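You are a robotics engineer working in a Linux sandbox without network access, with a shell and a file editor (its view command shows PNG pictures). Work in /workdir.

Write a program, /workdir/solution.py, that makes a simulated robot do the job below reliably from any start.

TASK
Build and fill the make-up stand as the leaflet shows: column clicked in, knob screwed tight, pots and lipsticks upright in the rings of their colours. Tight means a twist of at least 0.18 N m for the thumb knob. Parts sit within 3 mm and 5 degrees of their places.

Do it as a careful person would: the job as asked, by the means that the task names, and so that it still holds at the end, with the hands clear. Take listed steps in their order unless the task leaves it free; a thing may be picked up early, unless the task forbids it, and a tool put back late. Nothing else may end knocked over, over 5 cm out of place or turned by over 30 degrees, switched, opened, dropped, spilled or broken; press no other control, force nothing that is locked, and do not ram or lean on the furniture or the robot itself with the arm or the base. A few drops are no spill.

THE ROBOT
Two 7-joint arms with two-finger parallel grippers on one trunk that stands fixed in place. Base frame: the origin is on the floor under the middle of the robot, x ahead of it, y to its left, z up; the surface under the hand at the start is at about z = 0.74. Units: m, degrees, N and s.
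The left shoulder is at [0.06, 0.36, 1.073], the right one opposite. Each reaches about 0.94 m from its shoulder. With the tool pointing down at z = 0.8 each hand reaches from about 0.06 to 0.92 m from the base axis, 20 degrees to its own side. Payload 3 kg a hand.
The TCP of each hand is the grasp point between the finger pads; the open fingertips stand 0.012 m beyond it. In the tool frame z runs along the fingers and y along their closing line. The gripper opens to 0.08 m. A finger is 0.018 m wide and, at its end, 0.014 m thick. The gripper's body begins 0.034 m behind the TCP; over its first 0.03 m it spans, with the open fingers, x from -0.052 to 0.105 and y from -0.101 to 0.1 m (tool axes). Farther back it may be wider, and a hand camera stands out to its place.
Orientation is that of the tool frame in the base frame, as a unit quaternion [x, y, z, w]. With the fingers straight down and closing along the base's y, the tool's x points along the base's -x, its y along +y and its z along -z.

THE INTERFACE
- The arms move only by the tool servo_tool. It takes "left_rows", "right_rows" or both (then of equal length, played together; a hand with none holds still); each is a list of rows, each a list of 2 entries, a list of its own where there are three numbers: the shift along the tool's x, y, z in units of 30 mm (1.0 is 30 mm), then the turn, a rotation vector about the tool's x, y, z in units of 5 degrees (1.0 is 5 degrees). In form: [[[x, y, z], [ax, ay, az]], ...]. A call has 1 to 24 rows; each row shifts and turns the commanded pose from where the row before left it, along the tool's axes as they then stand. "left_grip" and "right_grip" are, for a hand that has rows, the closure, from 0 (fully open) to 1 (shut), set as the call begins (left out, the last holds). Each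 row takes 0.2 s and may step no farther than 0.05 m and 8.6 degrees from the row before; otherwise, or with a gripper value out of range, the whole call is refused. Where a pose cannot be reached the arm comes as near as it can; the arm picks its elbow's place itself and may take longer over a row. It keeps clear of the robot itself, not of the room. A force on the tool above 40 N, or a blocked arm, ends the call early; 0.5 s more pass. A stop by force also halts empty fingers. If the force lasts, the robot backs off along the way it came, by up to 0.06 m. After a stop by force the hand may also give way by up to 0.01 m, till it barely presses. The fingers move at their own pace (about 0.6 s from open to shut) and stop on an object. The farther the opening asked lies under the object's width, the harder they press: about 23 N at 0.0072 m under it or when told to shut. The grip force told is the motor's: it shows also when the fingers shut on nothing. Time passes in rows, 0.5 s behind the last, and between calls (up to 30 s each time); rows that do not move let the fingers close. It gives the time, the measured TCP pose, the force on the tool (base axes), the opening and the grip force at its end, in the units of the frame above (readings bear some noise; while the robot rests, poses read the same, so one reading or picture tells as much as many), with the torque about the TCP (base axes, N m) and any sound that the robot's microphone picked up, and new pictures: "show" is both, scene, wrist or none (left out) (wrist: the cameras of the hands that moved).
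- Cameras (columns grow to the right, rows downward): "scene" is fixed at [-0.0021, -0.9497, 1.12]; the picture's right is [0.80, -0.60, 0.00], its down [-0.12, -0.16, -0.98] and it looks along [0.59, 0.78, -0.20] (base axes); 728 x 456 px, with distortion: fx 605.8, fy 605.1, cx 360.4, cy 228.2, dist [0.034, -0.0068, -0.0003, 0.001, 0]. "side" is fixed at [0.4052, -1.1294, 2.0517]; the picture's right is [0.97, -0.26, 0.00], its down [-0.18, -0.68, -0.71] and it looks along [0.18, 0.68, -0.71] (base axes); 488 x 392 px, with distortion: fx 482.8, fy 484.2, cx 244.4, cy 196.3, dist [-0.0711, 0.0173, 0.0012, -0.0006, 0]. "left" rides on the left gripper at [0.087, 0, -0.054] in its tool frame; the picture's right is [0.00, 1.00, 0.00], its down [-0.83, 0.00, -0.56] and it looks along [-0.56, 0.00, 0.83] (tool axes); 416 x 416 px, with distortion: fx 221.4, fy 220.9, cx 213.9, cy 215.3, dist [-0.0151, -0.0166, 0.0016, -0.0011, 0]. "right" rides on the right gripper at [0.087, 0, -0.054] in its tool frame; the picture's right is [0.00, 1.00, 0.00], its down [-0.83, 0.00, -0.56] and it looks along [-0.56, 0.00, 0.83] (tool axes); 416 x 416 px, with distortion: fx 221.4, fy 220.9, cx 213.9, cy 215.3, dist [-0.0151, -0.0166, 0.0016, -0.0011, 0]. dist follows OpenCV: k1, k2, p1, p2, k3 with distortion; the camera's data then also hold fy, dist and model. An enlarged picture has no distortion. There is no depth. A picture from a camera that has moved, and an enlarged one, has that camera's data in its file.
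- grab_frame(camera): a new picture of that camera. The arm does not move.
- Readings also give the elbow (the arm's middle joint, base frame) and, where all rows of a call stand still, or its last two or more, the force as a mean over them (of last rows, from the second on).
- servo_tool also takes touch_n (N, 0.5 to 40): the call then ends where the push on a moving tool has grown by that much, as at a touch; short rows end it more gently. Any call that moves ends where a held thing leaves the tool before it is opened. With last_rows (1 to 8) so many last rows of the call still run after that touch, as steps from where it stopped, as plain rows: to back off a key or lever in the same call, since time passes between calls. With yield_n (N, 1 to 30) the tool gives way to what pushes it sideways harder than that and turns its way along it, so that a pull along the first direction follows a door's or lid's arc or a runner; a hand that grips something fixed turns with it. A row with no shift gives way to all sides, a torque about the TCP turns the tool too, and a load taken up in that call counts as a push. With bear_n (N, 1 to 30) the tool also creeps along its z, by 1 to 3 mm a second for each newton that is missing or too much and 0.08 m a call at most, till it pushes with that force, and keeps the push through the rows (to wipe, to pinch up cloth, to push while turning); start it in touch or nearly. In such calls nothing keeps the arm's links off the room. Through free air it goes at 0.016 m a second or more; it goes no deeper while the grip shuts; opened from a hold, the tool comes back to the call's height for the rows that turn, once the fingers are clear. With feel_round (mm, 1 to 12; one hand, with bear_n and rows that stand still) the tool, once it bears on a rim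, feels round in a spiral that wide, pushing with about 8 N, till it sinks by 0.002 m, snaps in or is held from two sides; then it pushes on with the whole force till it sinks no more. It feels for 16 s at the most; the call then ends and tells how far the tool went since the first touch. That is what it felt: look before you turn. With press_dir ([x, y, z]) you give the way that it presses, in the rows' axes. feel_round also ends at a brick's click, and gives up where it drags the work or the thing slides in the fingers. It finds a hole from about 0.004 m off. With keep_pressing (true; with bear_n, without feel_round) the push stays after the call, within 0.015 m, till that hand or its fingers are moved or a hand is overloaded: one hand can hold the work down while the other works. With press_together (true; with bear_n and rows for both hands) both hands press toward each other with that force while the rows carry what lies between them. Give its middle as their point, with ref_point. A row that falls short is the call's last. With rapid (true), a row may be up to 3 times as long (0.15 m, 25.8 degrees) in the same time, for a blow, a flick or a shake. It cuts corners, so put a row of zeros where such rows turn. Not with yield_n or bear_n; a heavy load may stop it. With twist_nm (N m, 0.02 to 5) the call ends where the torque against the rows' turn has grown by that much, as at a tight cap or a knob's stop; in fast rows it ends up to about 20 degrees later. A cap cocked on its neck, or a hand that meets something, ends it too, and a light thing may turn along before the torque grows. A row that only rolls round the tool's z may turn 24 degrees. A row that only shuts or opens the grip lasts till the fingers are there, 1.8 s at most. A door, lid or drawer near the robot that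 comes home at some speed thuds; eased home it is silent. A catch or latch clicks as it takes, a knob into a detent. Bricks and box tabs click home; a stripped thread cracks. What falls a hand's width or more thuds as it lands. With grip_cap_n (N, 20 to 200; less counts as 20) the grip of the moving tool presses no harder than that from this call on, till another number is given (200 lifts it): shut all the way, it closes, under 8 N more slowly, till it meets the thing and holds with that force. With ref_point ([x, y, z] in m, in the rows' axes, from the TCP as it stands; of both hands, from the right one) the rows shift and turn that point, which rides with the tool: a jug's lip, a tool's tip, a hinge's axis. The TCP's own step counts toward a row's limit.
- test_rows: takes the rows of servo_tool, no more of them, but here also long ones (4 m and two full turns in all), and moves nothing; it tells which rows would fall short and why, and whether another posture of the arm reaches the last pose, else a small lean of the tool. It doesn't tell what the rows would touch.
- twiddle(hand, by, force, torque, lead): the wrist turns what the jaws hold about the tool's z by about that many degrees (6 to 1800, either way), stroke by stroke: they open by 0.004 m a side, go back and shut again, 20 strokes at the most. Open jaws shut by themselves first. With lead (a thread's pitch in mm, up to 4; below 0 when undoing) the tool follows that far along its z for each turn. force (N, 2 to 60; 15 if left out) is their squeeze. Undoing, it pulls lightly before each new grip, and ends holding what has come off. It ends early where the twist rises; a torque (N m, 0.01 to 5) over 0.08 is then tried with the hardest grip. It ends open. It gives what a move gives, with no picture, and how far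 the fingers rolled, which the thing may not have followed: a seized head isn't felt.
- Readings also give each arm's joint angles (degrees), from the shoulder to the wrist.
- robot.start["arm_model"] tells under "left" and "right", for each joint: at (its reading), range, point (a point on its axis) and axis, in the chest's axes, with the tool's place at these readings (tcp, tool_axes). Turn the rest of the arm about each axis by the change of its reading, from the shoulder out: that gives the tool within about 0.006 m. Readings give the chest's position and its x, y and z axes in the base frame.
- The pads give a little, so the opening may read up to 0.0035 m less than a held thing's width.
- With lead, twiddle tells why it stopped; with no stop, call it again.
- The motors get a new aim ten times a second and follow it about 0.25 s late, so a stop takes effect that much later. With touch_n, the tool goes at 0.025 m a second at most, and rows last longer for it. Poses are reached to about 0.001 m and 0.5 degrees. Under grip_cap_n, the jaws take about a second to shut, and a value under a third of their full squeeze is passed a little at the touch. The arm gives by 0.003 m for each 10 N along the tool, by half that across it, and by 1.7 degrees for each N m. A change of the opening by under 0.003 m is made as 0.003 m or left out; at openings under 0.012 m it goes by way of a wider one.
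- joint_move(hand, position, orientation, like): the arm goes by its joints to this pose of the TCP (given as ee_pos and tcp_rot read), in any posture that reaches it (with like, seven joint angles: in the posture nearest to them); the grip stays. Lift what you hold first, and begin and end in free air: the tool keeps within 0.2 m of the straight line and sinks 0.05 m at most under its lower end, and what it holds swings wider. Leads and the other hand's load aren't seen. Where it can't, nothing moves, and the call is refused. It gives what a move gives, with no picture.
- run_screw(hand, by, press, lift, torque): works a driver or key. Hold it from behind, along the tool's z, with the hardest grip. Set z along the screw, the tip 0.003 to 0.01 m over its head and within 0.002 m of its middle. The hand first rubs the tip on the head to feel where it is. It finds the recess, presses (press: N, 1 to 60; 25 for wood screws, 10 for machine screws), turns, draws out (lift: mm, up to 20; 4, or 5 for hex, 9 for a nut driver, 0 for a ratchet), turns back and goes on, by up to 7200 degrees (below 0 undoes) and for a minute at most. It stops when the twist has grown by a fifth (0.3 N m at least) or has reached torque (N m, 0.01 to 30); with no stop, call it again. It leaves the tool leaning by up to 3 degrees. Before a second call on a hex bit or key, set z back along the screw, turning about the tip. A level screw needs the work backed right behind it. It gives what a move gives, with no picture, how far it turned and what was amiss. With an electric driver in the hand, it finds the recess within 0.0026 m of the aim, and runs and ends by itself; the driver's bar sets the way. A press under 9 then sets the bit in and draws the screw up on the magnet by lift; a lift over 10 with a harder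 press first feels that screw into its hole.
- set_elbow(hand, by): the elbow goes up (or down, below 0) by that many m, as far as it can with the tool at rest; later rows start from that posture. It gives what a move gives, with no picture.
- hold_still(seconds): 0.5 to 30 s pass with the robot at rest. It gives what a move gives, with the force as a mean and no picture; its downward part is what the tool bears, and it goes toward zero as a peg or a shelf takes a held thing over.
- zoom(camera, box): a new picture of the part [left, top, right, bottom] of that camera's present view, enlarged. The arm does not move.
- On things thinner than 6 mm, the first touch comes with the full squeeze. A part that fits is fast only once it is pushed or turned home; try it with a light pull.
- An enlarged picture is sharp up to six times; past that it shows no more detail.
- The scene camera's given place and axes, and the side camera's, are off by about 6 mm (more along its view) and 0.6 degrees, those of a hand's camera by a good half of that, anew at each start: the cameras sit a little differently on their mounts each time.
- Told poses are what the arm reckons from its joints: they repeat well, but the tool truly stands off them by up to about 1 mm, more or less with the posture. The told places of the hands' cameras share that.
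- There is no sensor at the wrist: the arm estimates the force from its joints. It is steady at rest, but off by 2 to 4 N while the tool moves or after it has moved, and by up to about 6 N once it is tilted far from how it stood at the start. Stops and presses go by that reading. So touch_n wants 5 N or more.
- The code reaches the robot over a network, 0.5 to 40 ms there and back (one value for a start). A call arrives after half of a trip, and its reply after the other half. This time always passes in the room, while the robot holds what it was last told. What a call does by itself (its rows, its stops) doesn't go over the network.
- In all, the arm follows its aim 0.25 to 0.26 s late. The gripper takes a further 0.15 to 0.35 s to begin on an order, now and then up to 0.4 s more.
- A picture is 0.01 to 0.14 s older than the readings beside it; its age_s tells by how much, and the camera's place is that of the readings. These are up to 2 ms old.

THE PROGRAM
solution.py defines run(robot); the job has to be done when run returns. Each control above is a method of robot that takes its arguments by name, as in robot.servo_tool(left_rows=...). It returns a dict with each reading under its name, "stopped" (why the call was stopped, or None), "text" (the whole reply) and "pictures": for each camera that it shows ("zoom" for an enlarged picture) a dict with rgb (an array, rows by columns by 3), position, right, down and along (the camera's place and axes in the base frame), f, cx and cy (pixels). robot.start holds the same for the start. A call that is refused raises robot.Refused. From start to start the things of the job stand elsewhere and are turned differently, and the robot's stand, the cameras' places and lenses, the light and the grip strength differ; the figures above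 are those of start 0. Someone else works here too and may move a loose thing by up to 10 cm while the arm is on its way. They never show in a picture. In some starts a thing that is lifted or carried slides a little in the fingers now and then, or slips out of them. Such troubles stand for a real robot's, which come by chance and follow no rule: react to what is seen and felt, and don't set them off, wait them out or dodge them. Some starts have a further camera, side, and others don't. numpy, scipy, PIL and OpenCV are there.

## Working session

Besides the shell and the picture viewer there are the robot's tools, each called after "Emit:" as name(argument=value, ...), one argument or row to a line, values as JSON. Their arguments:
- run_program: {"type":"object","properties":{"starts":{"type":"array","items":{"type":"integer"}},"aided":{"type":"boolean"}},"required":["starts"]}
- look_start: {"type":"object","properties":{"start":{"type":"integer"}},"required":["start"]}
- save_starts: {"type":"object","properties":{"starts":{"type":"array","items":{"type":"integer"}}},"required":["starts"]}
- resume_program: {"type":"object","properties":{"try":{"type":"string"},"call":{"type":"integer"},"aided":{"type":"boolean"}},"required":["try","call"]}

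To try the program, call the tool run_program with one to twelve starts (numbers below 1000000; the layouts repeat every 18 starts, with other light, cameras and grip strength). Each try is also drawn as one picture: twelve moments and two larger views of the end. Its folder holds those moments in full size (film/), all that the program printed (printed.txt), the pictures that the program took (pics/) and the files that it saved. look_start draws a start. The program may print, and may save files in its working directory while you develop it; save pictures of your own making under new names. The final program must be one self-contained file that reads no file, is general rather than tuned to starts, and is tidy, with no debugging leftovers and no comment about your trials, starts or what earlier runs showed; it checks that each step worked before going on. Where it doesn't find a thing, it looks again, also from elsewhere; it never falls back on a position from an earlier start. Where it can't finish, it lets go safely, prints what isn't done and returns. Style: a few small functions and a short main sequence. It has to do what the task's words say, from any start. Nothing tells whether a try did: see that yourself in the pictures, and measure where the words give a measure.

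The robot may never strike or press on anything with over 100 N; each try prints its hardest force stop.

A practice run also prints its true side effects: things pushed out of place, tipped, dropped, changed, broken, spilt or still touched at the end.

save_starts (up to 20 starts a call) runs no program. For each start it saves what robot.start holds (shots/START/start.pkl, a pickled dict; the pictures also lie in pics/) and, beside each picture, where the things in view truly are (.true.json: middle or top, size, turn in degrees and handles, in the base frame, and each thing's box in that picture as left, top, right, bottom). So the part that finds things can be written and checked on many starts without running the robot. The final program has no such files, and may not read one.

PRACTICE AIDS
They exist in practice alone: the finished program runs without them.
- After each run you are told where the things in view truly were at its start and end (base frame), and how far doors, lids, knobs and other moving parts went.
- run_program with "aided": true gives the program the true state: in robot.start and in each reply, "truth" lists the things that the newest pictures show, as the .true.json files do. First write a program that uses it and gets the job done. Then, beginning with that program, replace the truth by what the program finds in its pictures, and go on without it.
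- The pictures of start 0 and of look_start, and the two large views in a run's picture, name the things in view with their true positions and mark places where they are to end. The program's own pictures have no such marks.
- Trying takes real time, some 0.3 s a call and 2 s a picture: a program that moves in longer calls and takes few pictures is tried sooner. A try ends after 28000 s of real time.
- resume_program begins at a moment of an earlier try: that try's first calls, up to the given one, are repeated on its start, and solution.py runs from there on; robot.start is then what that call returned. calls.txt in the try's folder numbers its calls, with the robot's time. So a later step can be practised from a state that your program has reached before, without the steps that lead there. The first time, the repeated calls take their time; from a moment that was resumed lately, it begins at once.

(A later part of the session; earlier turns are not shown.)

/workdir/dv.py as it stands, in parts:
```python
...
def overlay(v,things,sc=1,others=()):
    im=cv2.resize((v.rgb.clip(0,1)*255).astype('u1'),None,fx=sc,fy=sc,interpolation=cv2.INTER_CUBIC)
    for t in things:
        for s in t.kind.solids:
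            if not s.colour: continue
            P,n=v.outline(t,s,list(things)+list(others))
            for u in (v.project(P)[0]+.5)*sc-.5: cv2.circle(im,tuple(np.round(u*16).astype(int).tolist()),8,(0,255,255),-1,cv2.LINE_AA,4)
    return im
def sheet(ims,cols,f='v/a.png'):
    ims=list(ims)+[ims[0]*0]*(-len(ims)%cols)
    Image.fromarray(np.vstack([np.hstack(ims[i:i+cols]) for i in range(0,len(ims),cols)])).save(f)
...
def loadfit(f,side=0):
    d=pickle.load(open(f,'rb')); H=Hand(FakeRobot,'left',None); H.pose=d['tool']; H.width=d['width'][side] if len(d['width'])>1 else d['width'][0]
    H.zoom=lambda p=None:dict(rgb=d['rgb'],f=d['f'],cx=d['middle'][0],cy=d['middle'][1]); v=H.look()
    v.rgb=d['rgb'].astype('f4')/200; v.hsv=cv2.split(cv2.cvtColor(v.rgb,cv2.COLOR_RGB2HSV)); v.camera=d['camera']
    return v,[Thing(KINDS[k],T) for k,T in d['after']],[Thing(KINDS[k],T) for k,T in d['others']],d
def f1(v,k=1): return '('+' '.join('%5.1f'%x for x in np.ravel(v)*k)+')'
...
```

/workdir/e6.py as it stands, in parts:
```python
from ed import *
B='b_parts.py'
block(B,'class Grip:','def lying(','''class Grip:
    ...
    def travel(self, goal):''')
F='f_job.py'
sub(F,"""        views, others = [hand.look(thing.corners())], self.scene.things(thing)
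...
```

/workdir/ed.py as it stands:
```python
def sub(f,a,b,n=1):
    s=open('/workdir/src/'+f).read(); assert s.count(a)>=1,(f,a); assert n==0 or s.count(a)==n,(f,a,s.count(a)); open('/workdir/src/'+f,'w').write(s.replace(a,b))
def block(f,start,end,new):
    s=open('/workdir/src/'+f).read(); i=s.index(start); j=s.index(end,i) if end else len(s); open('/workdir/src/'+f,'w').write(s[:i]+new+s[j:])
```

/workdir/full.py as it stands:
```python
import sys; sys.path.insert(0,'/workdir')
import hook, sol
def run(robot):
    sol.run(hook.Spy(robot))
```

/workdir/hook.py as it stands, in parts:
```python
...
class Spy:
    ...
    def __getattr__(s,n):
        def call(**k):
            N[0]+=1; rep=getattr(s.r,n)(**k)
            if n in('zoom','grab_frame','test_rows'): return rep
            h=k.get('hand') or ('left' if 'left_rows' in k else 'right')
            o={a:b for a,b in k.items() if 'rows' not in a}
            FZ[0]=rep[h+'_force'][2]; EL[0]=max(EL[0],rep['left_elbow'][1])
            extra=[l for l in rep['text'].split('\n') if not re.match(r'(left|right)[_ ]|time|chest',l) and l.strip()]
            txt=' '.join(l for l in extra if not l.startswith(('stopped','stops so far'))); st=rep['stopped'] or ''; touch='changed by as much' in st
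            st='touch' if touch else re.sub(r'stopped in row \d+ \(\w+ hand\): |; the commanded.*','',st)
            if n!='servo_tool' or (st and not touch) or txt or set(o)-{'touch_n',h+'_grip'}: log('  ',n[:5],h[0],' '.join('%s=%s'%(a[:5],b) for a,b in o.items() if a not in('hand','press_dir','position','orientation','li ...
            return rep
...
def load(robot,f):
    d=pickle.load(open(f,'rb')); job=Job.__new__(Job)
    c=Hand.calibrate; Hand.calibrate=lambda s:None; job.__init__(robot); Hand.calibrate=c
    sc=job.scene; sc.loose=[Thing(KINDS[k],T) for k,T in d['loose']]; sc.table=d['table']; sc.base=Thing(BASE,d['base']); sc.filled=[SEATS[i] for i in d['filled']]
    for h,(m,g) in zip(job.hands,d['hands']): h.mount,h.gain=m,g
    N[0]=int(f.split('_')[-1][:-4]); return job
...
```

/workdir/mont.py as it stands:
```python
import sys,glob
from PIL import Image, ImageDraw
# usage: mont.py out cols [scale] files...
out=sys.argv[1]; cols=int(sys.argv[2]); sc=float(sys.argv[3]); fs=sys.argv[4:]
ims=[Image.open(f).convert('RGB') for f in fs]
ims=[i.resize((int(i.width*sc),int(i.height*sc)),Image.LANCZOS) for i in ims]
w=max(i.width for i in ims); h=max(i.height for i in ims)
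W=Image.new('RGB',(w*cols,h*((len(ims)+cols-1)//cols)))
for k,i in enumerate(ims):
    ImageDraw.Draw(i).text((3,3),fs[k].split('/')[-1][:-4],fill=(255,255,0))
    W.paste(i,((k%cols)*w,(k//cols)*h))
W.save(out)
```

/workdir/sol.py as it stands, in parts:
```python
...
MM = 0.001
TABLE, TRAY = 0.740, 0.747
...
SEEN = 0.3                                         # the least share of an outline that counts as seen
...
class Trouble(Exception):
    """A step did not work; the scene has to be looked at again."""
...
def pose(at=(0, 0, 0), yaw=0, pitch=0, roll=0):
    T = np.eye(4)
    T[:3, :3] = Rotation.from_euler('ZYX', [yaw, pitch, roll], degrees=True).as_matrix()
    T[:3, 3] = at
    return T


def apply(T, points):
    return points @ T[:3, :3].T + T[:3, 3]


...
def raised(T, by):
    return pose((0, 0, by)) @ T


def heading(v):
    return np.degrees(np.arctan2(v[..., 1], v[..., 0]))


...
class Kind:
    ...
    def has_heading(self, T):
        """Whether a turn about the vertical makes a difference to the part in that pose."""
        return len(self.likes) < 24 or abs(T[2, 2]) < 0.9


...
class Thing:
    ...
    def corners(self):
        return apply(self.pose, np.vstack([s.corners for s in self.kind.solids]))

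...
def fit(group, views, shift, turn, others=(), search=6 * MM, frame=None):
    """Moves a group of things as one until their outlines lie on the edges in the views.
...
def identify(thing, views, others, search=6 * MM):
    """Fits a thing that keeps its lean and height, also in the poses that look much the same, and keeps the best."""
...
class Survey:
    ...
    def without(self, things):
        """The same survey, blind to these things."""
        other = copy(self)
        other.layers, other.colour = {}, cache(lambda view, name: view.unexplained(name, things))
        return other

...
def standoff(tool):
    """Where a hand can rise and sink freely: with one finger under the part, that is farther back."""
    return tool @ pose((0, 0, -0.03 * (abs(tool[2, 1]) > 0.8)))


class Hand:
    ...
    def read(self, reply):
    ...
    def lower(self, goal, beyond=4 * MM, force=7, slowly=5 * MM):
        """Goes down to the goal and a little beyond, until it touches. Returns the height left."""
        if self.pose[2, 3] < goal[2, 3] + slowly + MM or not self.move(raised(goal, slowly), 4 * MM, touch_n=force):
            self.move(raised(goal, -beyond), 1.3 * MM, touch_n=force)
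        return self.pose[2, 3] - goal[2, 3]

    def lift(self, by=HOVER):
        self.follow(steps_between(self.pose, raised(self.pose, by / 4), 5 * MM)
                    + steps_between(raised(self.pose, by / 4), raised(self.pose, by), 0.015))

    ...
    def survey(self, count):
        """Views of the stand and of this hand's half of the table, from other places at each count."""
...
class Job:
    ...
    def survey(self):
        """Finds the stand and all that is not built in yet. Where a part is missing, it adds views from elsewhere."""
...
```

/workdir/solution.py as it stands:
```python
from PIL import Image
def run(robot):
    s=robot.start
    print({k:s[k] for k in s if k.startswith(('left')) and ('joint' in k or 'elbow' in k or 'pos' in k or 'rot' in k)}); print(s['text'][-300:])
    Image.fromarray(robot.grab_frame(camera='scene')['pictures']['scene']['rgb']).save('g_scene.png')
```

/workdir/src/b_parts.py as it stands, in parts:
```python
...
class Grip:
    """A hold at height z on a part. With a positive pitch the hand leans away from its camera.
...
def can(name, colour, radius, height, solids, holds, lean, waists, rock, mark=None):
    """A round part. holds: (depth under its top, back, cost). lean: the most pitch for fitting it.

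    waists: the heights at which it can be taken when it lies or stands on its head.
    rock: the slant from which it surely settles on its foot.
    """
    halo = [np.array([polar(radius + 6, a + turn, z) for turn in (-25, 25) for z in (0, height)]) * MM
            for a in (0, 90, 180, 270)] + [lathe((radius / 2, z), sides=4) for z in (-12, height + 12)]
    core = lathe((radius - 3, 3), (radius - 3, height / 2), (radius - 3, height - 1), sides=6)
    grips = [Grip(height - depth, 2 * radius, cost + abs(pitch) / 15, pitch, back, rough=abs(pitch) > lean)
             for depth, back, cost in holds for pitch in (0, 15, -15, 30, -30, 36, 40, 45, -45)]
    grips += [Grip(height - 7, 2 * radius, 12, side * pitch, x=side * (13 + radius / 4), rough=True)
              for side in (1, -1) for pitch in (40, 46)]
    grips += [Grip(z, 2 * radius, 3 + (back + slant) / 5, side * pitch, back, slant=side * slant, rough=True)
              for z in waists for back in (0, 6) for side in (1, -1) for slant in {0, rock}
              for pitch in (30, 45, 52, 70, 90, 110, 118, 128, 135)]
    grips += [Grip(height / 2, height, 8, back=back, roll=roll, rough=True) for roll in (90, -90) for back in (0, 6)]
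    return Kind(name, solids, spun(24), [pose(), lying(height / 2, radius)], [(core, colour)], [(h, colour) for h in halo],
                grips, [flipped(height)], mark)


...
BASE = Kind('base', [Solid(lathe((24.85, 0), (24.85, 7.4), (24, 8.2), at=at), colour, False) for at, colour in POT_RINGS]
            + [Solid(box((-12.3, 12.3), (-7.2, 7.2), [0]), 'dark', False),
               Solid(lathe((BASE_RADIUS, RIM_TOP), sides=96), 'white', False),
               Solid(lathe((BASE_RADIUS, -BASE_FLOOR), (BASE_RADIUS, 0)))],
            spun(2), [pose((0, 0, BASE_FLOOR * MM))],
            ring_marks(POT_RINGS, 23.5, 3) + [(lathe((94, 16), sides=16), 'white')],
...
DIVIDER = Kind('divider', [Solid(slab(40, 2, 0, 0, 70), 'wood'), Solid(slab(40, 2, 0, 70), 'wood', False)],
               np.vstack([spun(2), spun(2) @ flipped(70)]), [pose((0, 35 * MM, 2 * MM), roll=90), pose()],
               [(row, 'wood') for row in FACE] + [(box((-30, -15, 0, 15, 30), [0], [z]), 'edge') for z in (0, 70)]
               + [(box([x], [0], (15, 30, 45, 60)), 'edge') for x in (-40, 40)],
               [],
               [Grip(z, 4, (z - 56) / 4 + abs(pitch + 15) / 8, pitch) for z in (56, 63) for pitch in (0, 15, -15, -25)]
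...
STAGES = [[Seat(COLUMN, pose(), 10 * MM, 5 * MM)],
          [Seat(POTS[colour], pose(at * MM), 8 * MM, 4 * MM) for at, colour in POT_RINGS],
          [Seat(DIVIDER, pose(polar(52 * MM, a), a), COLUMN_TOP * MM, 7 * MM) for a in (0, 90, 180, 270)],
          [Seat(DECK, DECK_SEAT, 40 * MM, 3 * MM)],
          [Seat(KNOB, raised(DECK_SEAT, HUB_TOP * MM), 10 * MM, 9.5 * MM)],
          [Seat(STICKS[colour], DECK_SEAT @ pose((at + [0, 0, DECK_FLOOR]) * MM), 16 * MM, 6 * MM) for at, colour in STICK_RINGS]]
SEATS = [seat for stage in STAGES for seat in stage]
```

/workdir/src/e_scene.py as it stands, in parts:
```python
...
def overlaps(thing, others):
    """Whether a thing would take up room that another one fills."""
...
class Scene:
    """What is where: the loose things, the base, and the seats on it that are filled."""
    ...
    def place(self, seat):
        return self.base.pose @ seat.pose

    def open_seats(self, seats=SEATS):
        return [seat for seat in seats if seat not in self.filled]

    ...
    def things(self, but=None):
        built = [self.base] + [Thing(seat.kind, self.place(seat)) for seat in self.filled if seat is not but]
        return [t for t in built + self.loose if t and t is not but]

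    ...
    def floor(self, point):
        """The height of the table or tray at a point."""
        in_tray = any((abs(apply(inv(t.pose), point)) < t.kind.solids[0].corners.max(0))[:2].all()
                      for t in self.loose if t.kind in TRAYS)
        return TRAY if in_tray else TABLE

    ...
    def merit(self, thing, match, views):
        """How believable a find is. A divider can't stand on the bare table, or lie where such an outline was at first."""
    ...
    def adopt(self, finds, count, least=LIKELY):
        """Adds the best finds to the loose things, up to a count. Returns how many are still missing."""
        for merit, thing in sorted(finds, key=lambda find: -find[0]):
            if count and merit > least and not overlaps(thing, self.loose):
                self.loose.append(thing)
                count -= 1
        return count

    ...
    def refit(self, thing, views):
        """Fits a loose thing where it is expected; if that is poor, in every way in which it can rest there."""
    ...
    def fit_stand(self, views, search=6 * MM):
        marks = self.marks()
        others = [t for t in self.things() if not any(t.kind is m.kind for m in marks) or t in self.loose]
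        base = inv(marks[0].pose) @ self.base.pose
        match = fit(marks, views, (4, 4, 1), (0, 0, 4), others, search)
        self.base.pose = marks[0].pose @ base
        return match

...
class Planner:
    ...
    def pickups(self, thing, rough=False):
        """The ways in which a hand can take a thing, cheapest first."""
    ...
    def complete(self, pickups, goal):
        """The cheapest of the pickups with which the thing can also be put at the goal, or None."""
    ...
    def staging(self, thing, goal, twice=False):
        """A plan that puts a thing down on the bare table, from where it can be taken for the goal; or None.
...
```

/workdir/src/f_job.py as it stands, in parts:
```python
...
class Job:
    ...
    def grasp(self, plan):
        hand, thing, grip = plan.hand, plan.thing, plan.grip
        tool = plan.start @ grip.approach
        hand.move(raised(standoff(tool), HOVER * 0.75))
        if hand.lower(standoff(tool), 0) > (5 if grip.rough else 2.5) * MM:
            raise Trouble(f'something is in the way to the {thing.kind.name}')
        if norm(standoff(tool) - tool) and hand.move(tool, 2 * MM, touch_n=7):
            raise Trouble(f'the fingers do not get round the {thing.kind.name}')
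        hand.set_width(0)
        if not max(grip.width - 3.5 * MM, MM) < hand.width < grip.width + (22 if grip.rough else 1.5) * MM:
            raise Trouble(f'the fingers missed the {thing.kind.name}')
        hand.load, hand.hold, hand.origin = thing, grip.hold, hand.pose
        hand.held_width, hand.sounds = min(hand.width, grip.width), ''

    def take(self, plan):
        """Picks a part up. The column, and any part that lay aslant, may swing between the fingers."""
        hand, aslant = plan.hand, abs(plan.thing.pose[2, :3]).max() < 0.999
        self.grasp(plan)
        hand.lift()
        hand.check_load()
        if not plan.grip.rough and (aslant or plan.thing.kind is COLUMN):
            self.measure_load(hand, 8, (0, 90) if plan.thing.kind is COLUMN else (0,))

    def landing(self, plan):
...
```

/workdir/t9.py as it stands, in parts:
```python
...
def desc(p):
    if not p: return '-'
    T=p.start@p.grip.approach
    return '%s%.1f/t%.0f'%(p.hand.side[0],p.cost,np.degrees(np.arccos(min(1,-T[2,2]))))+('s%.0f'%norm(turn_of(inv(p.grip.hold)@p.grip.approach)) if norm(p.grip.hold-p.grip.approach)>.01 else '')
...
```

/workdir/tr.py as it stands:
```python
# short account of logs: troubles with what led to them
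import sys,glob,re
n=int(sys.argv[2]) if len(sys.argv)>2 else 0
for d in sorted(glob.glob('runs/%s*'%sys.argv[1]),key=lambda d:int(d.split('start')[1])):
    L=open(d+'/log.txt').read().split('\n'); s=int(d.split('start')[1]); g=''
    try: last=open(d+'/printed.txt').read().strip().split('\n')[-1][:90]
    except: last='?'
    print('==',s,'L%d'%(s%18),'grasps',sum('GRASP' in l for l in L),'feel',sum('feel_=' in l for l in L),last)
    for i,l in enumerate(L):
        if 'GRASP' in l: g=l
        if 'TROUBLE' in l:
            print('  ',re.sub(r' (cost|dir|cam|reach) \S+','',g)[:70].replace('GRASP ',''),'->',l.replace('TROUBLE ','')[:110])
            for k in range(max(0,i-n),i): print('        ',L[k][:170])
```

```bash
cd /workdir && cat t36.py | head -30; python3 t36.py | cut -c1-210 | tail -24
```

```text
import glob,re
for d in sorted(glob.glob('runs/018*')+glob.glob('runs/02[037]*')):
    L=open(d+'/log.txt').read().split('\n'); g=0; n=0
    for i,l in enumerate(L):
        if 'GRASP' in l: g=l; n+=1
        if 'TROUBLE' in l and 'slipped' in l:
            s=[x for x in L[max(0,i-6):i] if 'left the tool' in x]; nxt=[x for x in L[i:] if 'SURVEY' in x][:1]
            at=re.search(r'\(([-\d. ]+)\) F',s[0])[1] if s else '?'
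            print(d[5:8],d[14:],'#%d'%n,re.sub(r' (cost|dir|cam|reach|tilt) \S+','',g).replace('GRASP ',''),'->',l.split(']')[0][1:],at,'|',re.sub(r"[',]",'',nxt[0].split('SURVEY')[1])[:110] if nxt else '')
018 111 #2 [62] column left at (895.5 357.3 770.1) -> 71 ? | 
018 111 #3 [96] column left at (898.3 350.8 770.2) -> 105 ? | 
018 111 #4 [130] column left at (903.0 345.5 770.0) -> 139 ? | 
018 111 #5 [164] column left at (910.9 341.2 769.7) -> 173 ? | 
018 112 #2 [35] column left at (886.4 345.5 767.2) -> 45 ? | 
018 114 #2 [34] column left at (906.5 218.5 767.9) -> 44 ? | 
018 115 #2 [34] column left at (878.5 145.2 767.1) -> 44 ? | 
018 115 #7 [172] green pot right at (868.7 -96.1 774.8) -> 183 839.2 -104.7 1000.0 | 
018 115 #12 [303] divider left at (683.1 410.4 808.7) -> 311 681.8 410.5 888.1 | 
018 122 #19 [538] red lipstick right at (920.1 -209.6 807.5) -> 549 756.4 -134.0 999.4 | 
020 127 #5 [128] green pot right at (762.3 -272.8 776.7) -> 137 761.3 -270.0 842.0 |  18 loose 2 filled; down: []
020 127 #10 [263] divider left at (596.7 387.6 810.0) -> 271 596.3 385.6 891.1 |  14 loose 6 filled; down: [(divider (912.9 -153.1 742.4))]
020 130 #7 [156] green pot right at (804.2 -159.1 777.4) -> 166 636.7 121.2 829.9 |  16 loose 4 filled; down: []
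020 135 #5 [210] green pot right at (740.8 -178.8 781.3) -> 218 739.0 -179.3 829.3 |  18 loose 2 filled; down: []
023 146 #4 [55] column right at (643.1 220.0 759.3) -> 69 450.8 461.0 1079.4 |  20 loose 0 filled; down: [(column (590.9 272.1 757.1))]
023 151 #10 [224] divider left at (707.1 355.1 803.0) -> 233 685.3 151.3 917.4 |  14 loose 6 filled; down: [(divider (651.3 160.3 742.1))]
023 158 #15 [523] deck left at (823.7 567.1 772.0) -> 533 799.0 466.5 880.0 |  11 loose 9 filled; down: []
027 181 #10 [266] divider left at (624.1 448.4 803.0) -> 277 607.6 130.5 929.2 |  13 loose 6 filled; down: []
027 183 #7 [232] green pot right at (917.8 -143.9 773.9) -> 242 683.7 -399.0 873.1 |  16 loose 4 filled; down: []
027 193 #19 [510] orange lipstick left at (655.6 -175.5 797.0) -> 523 651.3 -127.9 906.5 |  5 loose 15 filled; down: [(orange lipstick (588.3 -165.1 759.1))]
027 195 #14 [397] divider left at (699.4 510.9 810.0) -> 405 698.8 510.6 889.1 |  12 loose 8 filled; down: [(divider (670.2 516.6 799.7))]
027 195 #17 [480] knob left at (736.7 322.3 773.0) -> 490 736.4 320.3 857.0 |  10 loose 10 filled; down: []
```

```bash
cd /workdir && python3 mont.py v/a.png 4 0.55 runs/028_start221/fit_{418,486}_divider.jpg runs/028_start206/fit_{547,581,642,681,420,337}_divider.jpg; cat t37.py
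```

```text
# close-up refits on logged pictures
from dv import *
import glob,sys
ims=[]
for f in [f'runs/027_start186/fit_{n}_knob.pkl' for n in (445,477,560,574,639,669,720,749,801,831)]+[f'runs/027_start195/fit_{n}_knob.pkl' for n in (484,520)]:
    v,A,O,D=loadfit(f); sc=Scene(); sc.loose=O; t=Thing(A[0].kind,D['before']); t0=time.time(); m=sc.refit(t,[v])
    print(f[-12:-9],'%.2f'%m,f1(t.middle(),1000),'%.2f'%t.pose[2,2],'%.0f'%heading(t.pose[:3,2]),'%.1fs'%(time.time()-t0)); ims.append(cv2.resize(overlay(v,[t],1,O),(250,250),interpolation=cv2.INTER_AREA))
sheet(ims,6)
```

View /workdir/v/a.png

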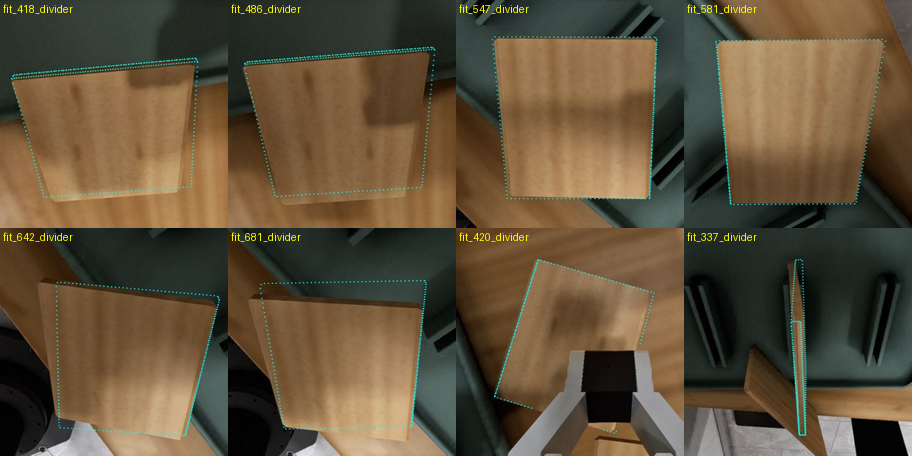

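```bash
cd /workdir && python3 - <<'E'
from ed import *
block('e_scene.py','    def fallen(self, survey, kind):','    def adopt(','''    def fit_freely(self, thing, views):
        """Fits a thing that may lean any way. Returns its match, or 0 where it can't be."""
        others = self.things(thing)
        for shift, turn in ((12, 25), (4, 8)):
            match = fit([thing], views, shift, turn, others, 1.3 * shift * MM)
        return match * (match > SEEN and thing.corners()[:, 2].min() > TABLE - 4 * MM and not overlaps(thing, others))

    def fallen(self, survey, kind):
        """Finds of a kind that lie anyhow, on or against other things, with their merits."""
        strays = survey.without(self.things())
        guesses = [guess for rest in kind.rests for height in (5, 20, 35, 55, 85, 110, 125)
                   for guess in strays.guesses(kind, raised(rest, TABLE + height * MM), 1)]
        for _, T in sorted(guesses, key=lambda guess: -guess[0])[:3]:
            middle = pose(apply(T, kind.middle()))
            for yaw, lean in [(0, 0), *product((0, 90, 180, 270), (25,)), *product((45, 135, 225, 315), (50,))]:
                thing = Thing(kind, middle @ pose(yaw=yaw, pitch=lean) @ pose(yaw=-yaw) @ inv(middle) @ T)
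                if match := self.fit_freely(thing, survey.views):
                    yield self.merit(thing, match, survey.views) - 0.1, thing

''')
block('e_scene.py','    def refit(self, thing, views):','    def fit_stand(','''    def refit(self, thing, views):
        """Fits a loose thing where it is expected; if that is poor, in every way in which it can rest or lean there."""
        kind, middle, others = thing.kind, thing.middle(), self.things(thing)
        fits = [(identify(thing, views, others), thing.pose)]
        for rest in kind.rests if fits[0][0] < 0.5 else []:
            for T in [pose(yaw=yaw) @ rest for yaw in range(0, 180 if kind.has_heading(rest) else 1, 20)]:
                thing.pose = pose((*(middle - apply(T, kind.middle()))[:2], self.floor(middle))) @ T
                fits.append((identify(thing, views, others, 12 * MM) - 0.1, thing.pose))
                fits.append((self.fit_freely(thing, views) - 0.25, thing.pose))
        match, thing.pose = max(fits, key=lambda pair: pair[0])
        return match

''')
E
./build.sh; cat > t43.py <<'E'
from dv import *
import glob,sys
ims=[]
for f in [f'runs/028_start221/fit_{n}_divider.pkl' for n in (418,451,486,519)]+[f'runs/028_start206/fit_{n}_divider.pkl' for n in (642,681,420,337,471,517,498,678)]+[f'runs/027_start186/fit_{n}_knob.pkl' for n in (445,477,560,639)]+[f'runs/027_start195/fit_{n}_knob.pkl' for n in (484,520)]:
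    v,A,O,D=loadfit(f); sc=Scene(); t=Thing(A[0].kind,D['before']); sc.loose=O+[t]; t0=time.time(); FF=sc.fit_freely; R=[]
    def ff(t,v): m=FF(t,v); R.append(m); return m
    sc.fit_freely=ff; m=sc.refit(t,[v])
    print(f[-16:-4],'%.2f'%m,f1(t.middle(),1000),'lean %.0f'%np.degrees(np.arccos(min(1,abs(t.pose[2,:3]).max()))),'%.1fs'%(time.time()-t0),np.sort(R)[::-1][:4]); ims.append(cv2.resize(overlay(v,[t],1,O),(230,230),interpolation=cv2.INTER_AREA))
sheet(ims,6)
E
python3 t43.py
```

```text
_418_divider 0.31 (726.3 201.0 751.0) lean 11 2.5s [0.56 0.54 0.54 0.54]
_451_divider 0.28 (725.7 200.8 750.8) lean 12 2.6s [0.53 0.53 0.53 0.53]
_486_divider 0.33 (726.1 201.0 750.5) lean 11 2.9s [0.58 0.58 0.58 0.58]
_519_divider 0.41 (725.7 199.8 749.9) lean 13 3.1s [0.66 0.66 0.66 0.  ]
_642_divider 0.45 (577.5 333.8 752.5) lean 14 2.8s [0.7  0.62 0.59 0.55]
_681_divider 0.41 (577.2 333.5 752.5) lean 14 2.7s [0.66 0.66 0.66 0.66]
_420_divider 0.47 (707.8 184.3 742.2) lean 0 2.2s [0. 0. 0. 0.]
_337_divider 0.41 (650.3 331.4 782.0) lean 0 2.8s [0.65 0.5  0.48 0.44]
_471_divider 0.34 (550.6 -140.6 742.0) lean 0 2.8s [0.53 0.44 0.   0.  ]
_517_divider 0.49 (553.9 157.8 739.8) lean 0 2.6s [0.74 0.74 0.74 0.57]
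_498_divider 0.54 (605.3 171.2 742.0) lean 0 0.1s []
_678_divider 0.34 (582.2 334.7 742.0) lean 0 3.0s [0.59 0.48 0.   0.  ]
fit_445_knob 0.51 (745.4 225.2 762.1) lean 0 0.2s []
fit_477_knob 0.45 (764.8 230.2 762.0) lean 0 4.6s [0.67 0.62 0.61 0.5 ]
fit_560_knob 0.60 (765.2 229.3 762.1) lean 0 0.1s []
fit_639_knob 0.55 (859.7 118.9 755.0) lean 0 3.7s [0.77 0.77 0.   0.  ]
fit_484_knob 0.71 (736.1 320.2 764.0) lean 0 0.2s []
fit_520_knob 0.87 (721.5 381.2 764.0) lean 0 0.2s []
```

View /workdir/v/a.png

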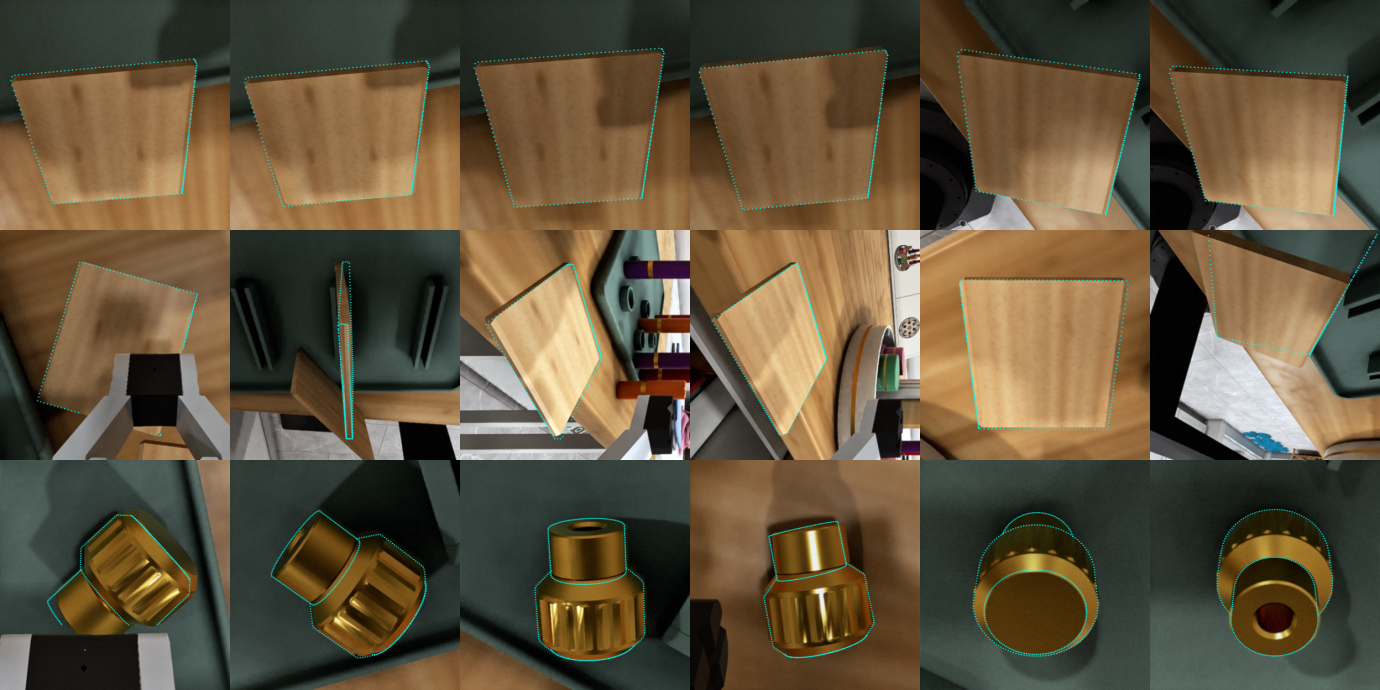

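```bash
cd /workdir && python3 - <<'E'
from ed import *
block('e_scene.py','    def refit(self, thing, views):','    def fit_stand(','''    def refit(self, thing, views):
        """Fits a loose thing where it is expected; if that is poor, in every way in which it can rest or lean there."""
        kind, middle, others = thing.kind, thing.middle(), self.things(thing)
        trials = [(identify(thing, views, others), 0, thing.pose)]
        for rest in kind.rests if trials[0][0] < 0.5 else []:
            for T in [pose(yaw=yaw) @ rest for yaw in range(0, 180 if kind.has_heading(rest) else 1, 20)]:
                thing.pose = pose((*(middle - apply(T, kind.middle()))[:2], self.floor(middle))) @ T
                trials.append((identify(thing, views, others, 12 * MM), 0.1, thing.pose))
                trials.append((self.fit_freely(thing, views), 0.22, thing.pose))
        match, _, thing.pose = max(trials, key=lambda trial: trial[0] - trial[1])
        return match

''')
sub('b_parts.py',"grips += [Grip(height / 2, height, 8, back=back, roll=roll, rough=True) for roll in (90, -90) for back in (0, 6)]","grips += [Grip(height / 2, height, 8 + back / 6, back=back, roll=roll, rough=True) for roll in (90, -90) for back in (0, 6, 12)]")
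sub('f_job.py',"        if hand.lower(standoff(tool), 0) > (5 if grip.rough else 2.5) * MM:","        beyond = 2 * MM * (grip.rough and thing.kind is DIVIDER)\n        if hand.lower(standoff(tool), beyond) > (5 if grip.rough else 2.5) * MM:")
E
./build.sh; cat > t44.py <<'E'
from t9 import *
import pickle
def state(f):
    d=pickle.load(open(f,'rb')); sc=Scene(); sc.loose=[Thing(KINDS[k],T) for k,T in d['loose']]; sc.table=d['table']; sc.base=Thing(BASE,d['base']); sc.filled=[SEATS[i] for i in d['filled']]
    H=[Hand(FakeRobot,h,sc) for h in('left','right')]; return sc,H,Planner(sc,H)
if __name__=='__main__':
  for f in sys.argv[1:]:
    sc,H,P=state('runs/'+f+'.pkl'); st=next(s for s in STAGES if sc.open_seats(s))
    for t in [t for t in sc.loose if any(t.kind is q.kind for q in sc.open_seats(st))]:
        seat=[q for q in sc.open_seats(st) if q.kind is t.kind][0]; t0=time.time(); pk=P.pickups(t,True)
        print(f,t.kind.name,f1(t.middle(),1000),'%.0f'%heading(t.pose[:3,2]),len(pk),[desc(p)+'w%.0f'%(p.grip.width*1000) for p in pk[:6]],desc(P.complete(P.pickups(t),sc.place(seat))),desc(P.staging(t,sc.place(seat))),desc(P.staging(t,sc.place(seat),True)),'%.0fs'%(time.time()-t0))
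E
python3 t44.py 028_start215/state_668 028_start215/state_703 028_start204/state_405; sh lg.sh 028 204 257 440 170 | grep 'GRASP\|NUDGE\|SURVEY\|TROUB\|fit div'
```

```text
028_start215/state_668 purple lipstick (697.4 -118.5 757.0) -158 2 ['r12.7/t30w72', 'r13.2/t45w72'] - - r27.0/t30 54s
028_start215/state_703 purple lipstick (697.6 -118.7 757.1) -157 2 ['r13.2/t30w72', 'r13.8/t30w72'] - - r27.4/t30 55s
[257] TROUBLE the divider has slipped out of the fingers elbow y 0.382
[287] SURVEY 15 loose 5 filled; down: [('divider', '(678.4 260.1 773.3)')]
[287] GRASP divider left cost 2.7 tilt 15 dir -1 cam 179 reach 0.452 at (639.0 409.5 810.0)
[290] fit divider m0.82 (-1.2 1.0 0.0) (-0.0 -0.0 -0.1) at (637.8 410.5 747.1) 
[313] GRASP divider left cost 2.7 tilt 15 dir -1 cam 179 reach 0.451 at (636.4 293.0 810.1)
[319] fit divider m0.80 (-1.8 1.3 0.0) (-0.0 0.0 -0.0) at (634.6 294.3 747.1) 
[343] GRASP divider right cost 7.7 tilt 18 dir 18 cam 178 reach 0.691 at (634.0 233.0 806.7)
[349] fit divider m0.61 (1.6 -1.0 0.0) (-0.0 -0.0 -0.9) at (638.2 238.3 744.1) 
[374] NUDGE divider
[374] TROUBLE the divider is out of reach elbow y 0.393
[429] SURVEY 12 loose 8 filled; down: [('divider', '(678.4 248.9 761.1)')]
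[429] GRASP divider left cost 14.4 tilt 15 dir -178 cam -179 reach 0.583 at (660.2 248.7 778.0)
[433] fit divider m0.82 (1.0 0.9 -0.2) (-0.0 0.0 -0.3) at (678.7 284.8 760.7) Traceback (most recent call last):
  File "/workdir/t44.py", line 8, in <module>
    sc,H,P=state('runs/'+f+'.pkl'); st=next(s for s in STAGES if sc.open_seats(s))
           ~~~~~^^^^^^^^^^^^^^^^^^
  File "/workdir/t44.py", line 4, in state
    d=pickle.load(open(f,'rb')); sc=Scene(); sc.loose=[Thing(KINDS[k],T) for k,T in d['loose']]; sc.table=d['table']; sc.base=Thing(BASE,d['base']); sc.filled=[SEATS[i] for i in d['filled']]
                  ~~~~^^^^^^^^
FileNotFoundError: [Errno 2] No such file or directory: 'runs/028_start204/state_405.pkl'
```

```bash
cd /workdir && python3 - <<'E'
from ed import *
sub('f_job.py','''        hand.lift()
        self.survey()
''','''        hand.lift()
        self.survey()
        if any(norm(other.middle() - before) < 3 * MM for other in self.scene.loose):
            raise Trouble(f'the {thing.kind.name} does not come nearer')
''')
E
./build.sh; for r in 018 020 023 026 027; do python3 tr.py $r | grep '==\|not where\|out of reach' | cut -c1-150 | awk '/^==/{h=$0; n=0; next} n++<2{print substr(h,4,8), $0}'; done
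```

```text
114 L6 g    [566] purple lipstick right tilt 30 at (602.5 -106.1 800.1) -> [569] the purple lipstick is not where it was
122 L14     [538] red lipstick right tilt 30 at (920.1 -209.6 807.5) -> [570] the red lipstick is out of reach
122 L14     [538] red lipstick right tilt 30 at (920.1 -209.6 807.5) -> [590] the red lipstick is out of reach
127 L1 g    [323] divider left tilt 15 at (601.8 332.7 809.6) -> [359] the divider is not where it was elbow y 0.425
127 L1 g    [438] divider right tilt 15 at (597.6 -264.8 803.3) -> [501] the divider is not where it was elbow y 0.425
129 L3 g    [23] base left tilt 0 at (619.3 132.5 780.8) -> [35] the stand is not where it was elbow y 0.389
129 L3 g    [112] column left tilt 40 at (674.7 192.6 759.3) -> [115] the column is not where it was elbow y 0.402
130 L4 g    [819] deck left tilt 0 at (774.2 506.1 773.2) -> [831] the stand is not where it was elbow y 0.483
130 L4 g    [948] deck left tilt 0 at (776.1 505.1 773.3) -> [994] the stand is not where it was elbow y 0.483
132 L6 g    [36] column left tilt 25 at (908.6 219.5 768.8) -> [66] the column is out of reach elbow y 0.384
132 L6 g    [36] column left tilt 25 at (908.6 219.5 768.8) -> [86] the column is out of reach elbow y 0.384
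133 L7 g    [50] column left tilt 40 at (785.3 172.6 759.3) -> [54] the column is not where it was elbow y 0.385
133 L7 g    [462] divider left tilt 0 at (681.0 351.7 808.3) -> [465] the divider is not where it was elbow y 0.393
135 L9 g    [265] pink pot right tilt 30 at (831.9 -237.2 776.7) -> [330] the stand is not where it was elbow y 0.475
135 L9 g    [354] green pot right tilt 30 at (833.2 4.3 769.2) -> [405] the stand is not where it was elbow y 0.475
138 L12     [23] base left tilt 0 at (624.6 -34.1 780.3) -> [35] the stand is not where it was elbow y 0.384
138 L12     [134] column left tilt 40 at (568.7 163.6 761.7) -> [138] the column is not where it was elbow y 0.432
143 L17     [141] pink pot right tilt 45 at (731.6 -412.9 761.0) -> [144] the pink pot is not where it was elbow y 0.386
143 L17     [390] divider left tilt 15 at (654.2 519.3 810.2) -> [401] the stand is not where it was elbow y 0.495
144 L0 g    [23] base left tilt 0 at (717.3 190.6 781.8) -> [36] the stand is not where it was elbow y 0.388
145 L1 g    [407] knob left tilt 0 at (748.7 335.7 773.0) -> [410] the knob is not where it was elbow y 0.420
146 L2 g    [101] column left tilt 40 at (571.7 266.6 757.1) -> [106] the column is not where it was elbow y 0.481
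148 L4 g    [174] green pot right tilt 30 at (924.6 -220.8 774.4) -> [208] the green pot is out of reach elbow y 0.439
148 L4 g    [174] green pot right tilt 30 at (924.6 -220.8 774.4) -> [230] the green pot is out of reach elbow y 0.439
151 L7 g    [374] deck left tilt 0 at (829.0 452.4 772.0) -> [379] the deck is not where it was elbow y 0.405
152 L8 g    [23] base left tilt 0 at (691.6 95.2 780.4) -> [36] the stand is not where it was elbow y 0.388
152 L8 g    [462] divider left tilt 0 at (702.3 500.5 796.0) -> [466] the divider is not where it was elbow y 0.588
158 L14     [558] deck left tilt 0 at (821.9 519.3 772.0) -> [561] the deck is not where it was elbow y 0.457
158 L14     [586] deck left tilt 0 at (818.8 519.2 772.0) -> [589] the deck is not where it was elbow y 0.457
161 L17     [168] green pot right tilt 40 at (893.6 -62.7 773.9) -> [202] the green pot is out of reach elbow y 0.400
161 L17     [168] green pot right tilt 40 at (893.6 -62.7 773.9) -> [225] the green pot is out of reach elbow y 0.428
177 L15     [23] column left tilt 47 at (782.5 68.9 843.8) -> [26] the column is not where it was elbow y 0.385
181 L1 g    [351] divider left tilt 15 at (631.6 332.5 810.1) -> [581] the divider is out of reach elbow y 0.408
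181 L1 g    [351] divider left tilt 15 at (631.6 332.5 810.1) -> [649] the divider is out of reach elbow y 0.408
183 L3 g    [382] divider left tilt 15 at (625.6 495.4 803.0) -> [387] the divider is not where it was elbow y 0.434
186 L6 g    [389] knob left tilt 0 at (731.3 239.5 773.0) -> [392] the knob is not where it was elbow y 0.434
186 L6 g    [472] knob left tilt 11 at (765.3 225.3 766.1) -> [477] the knob is not where it was elbow y 0.434
195 L15     [515] knob left tilt 0 at (720.3 380.9 773.0) -> [520] the knob is out of reach elbow y 0.409
195 L15     [547] knob left tilt 0 at (720.2 380.2 773.0) -> [550] the knob is out of reach elbow y 0.409
```

```bash
cd /workdir && cat > t45.py <<'E'
from t44 import *
import glob
for d in ('023_start148','023_start161','018_start122'):
    fs=sorted(glob.glob('runs/'+d+'/state_*.pkl')); 
    for f in (fs[0],fs[-1]):
        try: sc,H,P=state(f)
        except Exception as e: print(e); continue
        print(f,[(t.kind.name,f1(t.middle()[:2],1000),'%.3f'%min(norm(t.middle()[:2]-h.shoulder[:2]) for h in H)) for t in sc.loose if t.kind in KINDS[4:] and min(norm(t.middle()[:2]-h.shoulder[:2]) for h in H)>.85])
    st=next(s for s in STAGES if sc.open_seats(s))
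    for t in [t for t in sc.loose if any(t.kind is q.kind for q in sc.open_seats(st))]:
        pk=P.pickups(t,True); print('   ',t.kind.name,len(pk),[desc(p) for p in pk[:4]])
E
python3 t45.py
```

```text
runs/023_start148/state_023.pkl [('green pot', '(926.9 -219.2)', '0.878')]
runs/023_start148/state_622.pkl [('green pot', '(1025.7 -209.8)', '0.977')]
    green pot 0 []
runs/023_start161/state_023.pkl [('green pot', '(896.6 -62.3)', '0.888')]
runs/023_start161/state_620.pkl [('green pot', '(931.2 -114.7)', '0.905')]
    green pot 2 ['r18.6/t46', 'r19.2/t40']
'base'
'base'
    green pot 2 ['r18.6/t46', 'r19.2/t40']
```

```bash
cd /workdir && python3 - <<'E'
s=open('hook.py').read()
s=s.replace("st[:200],txt[:500])","st[:200],txt[:500],*([rep[h+'_joint angles']] if 'leant' in txt or n=='joint_move' else []))")
s=s.replace("extra=[l for l in rep['text'].split('\\n') if not re.match(r'(left|right)[_ ]|time|chest',l) and l.strip()]","extra=[l for l in rep['text'].split('\\n') if not re.match(r'(left|right)[_ ]|time|chest|hardest press',l) and l.strip()]")
open('hook.py','w').write(s)
s=open('tr.py').read()
s=s.replace("        if 'TROUBLE' in l:","        if 'leant' in l or 'blocked' in l or 'a force' in l: print('   !!',l[:190])\n        if 'TROUBLE' in l:").replace("l.replace('TROUBLE ','')[:110]","re.sub(' elbow y 0.[34].*','',l.replace('TROUBLE ',''))[:110]")
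open('tr.py','w').write(s)
E
cp full.py solution.py; rm -rf src_031; cp -r src src_031; python3 -c "import sol"; df -h . | tail -1
```

```text
/dev/vda        252G   23G   59G  29% /
```

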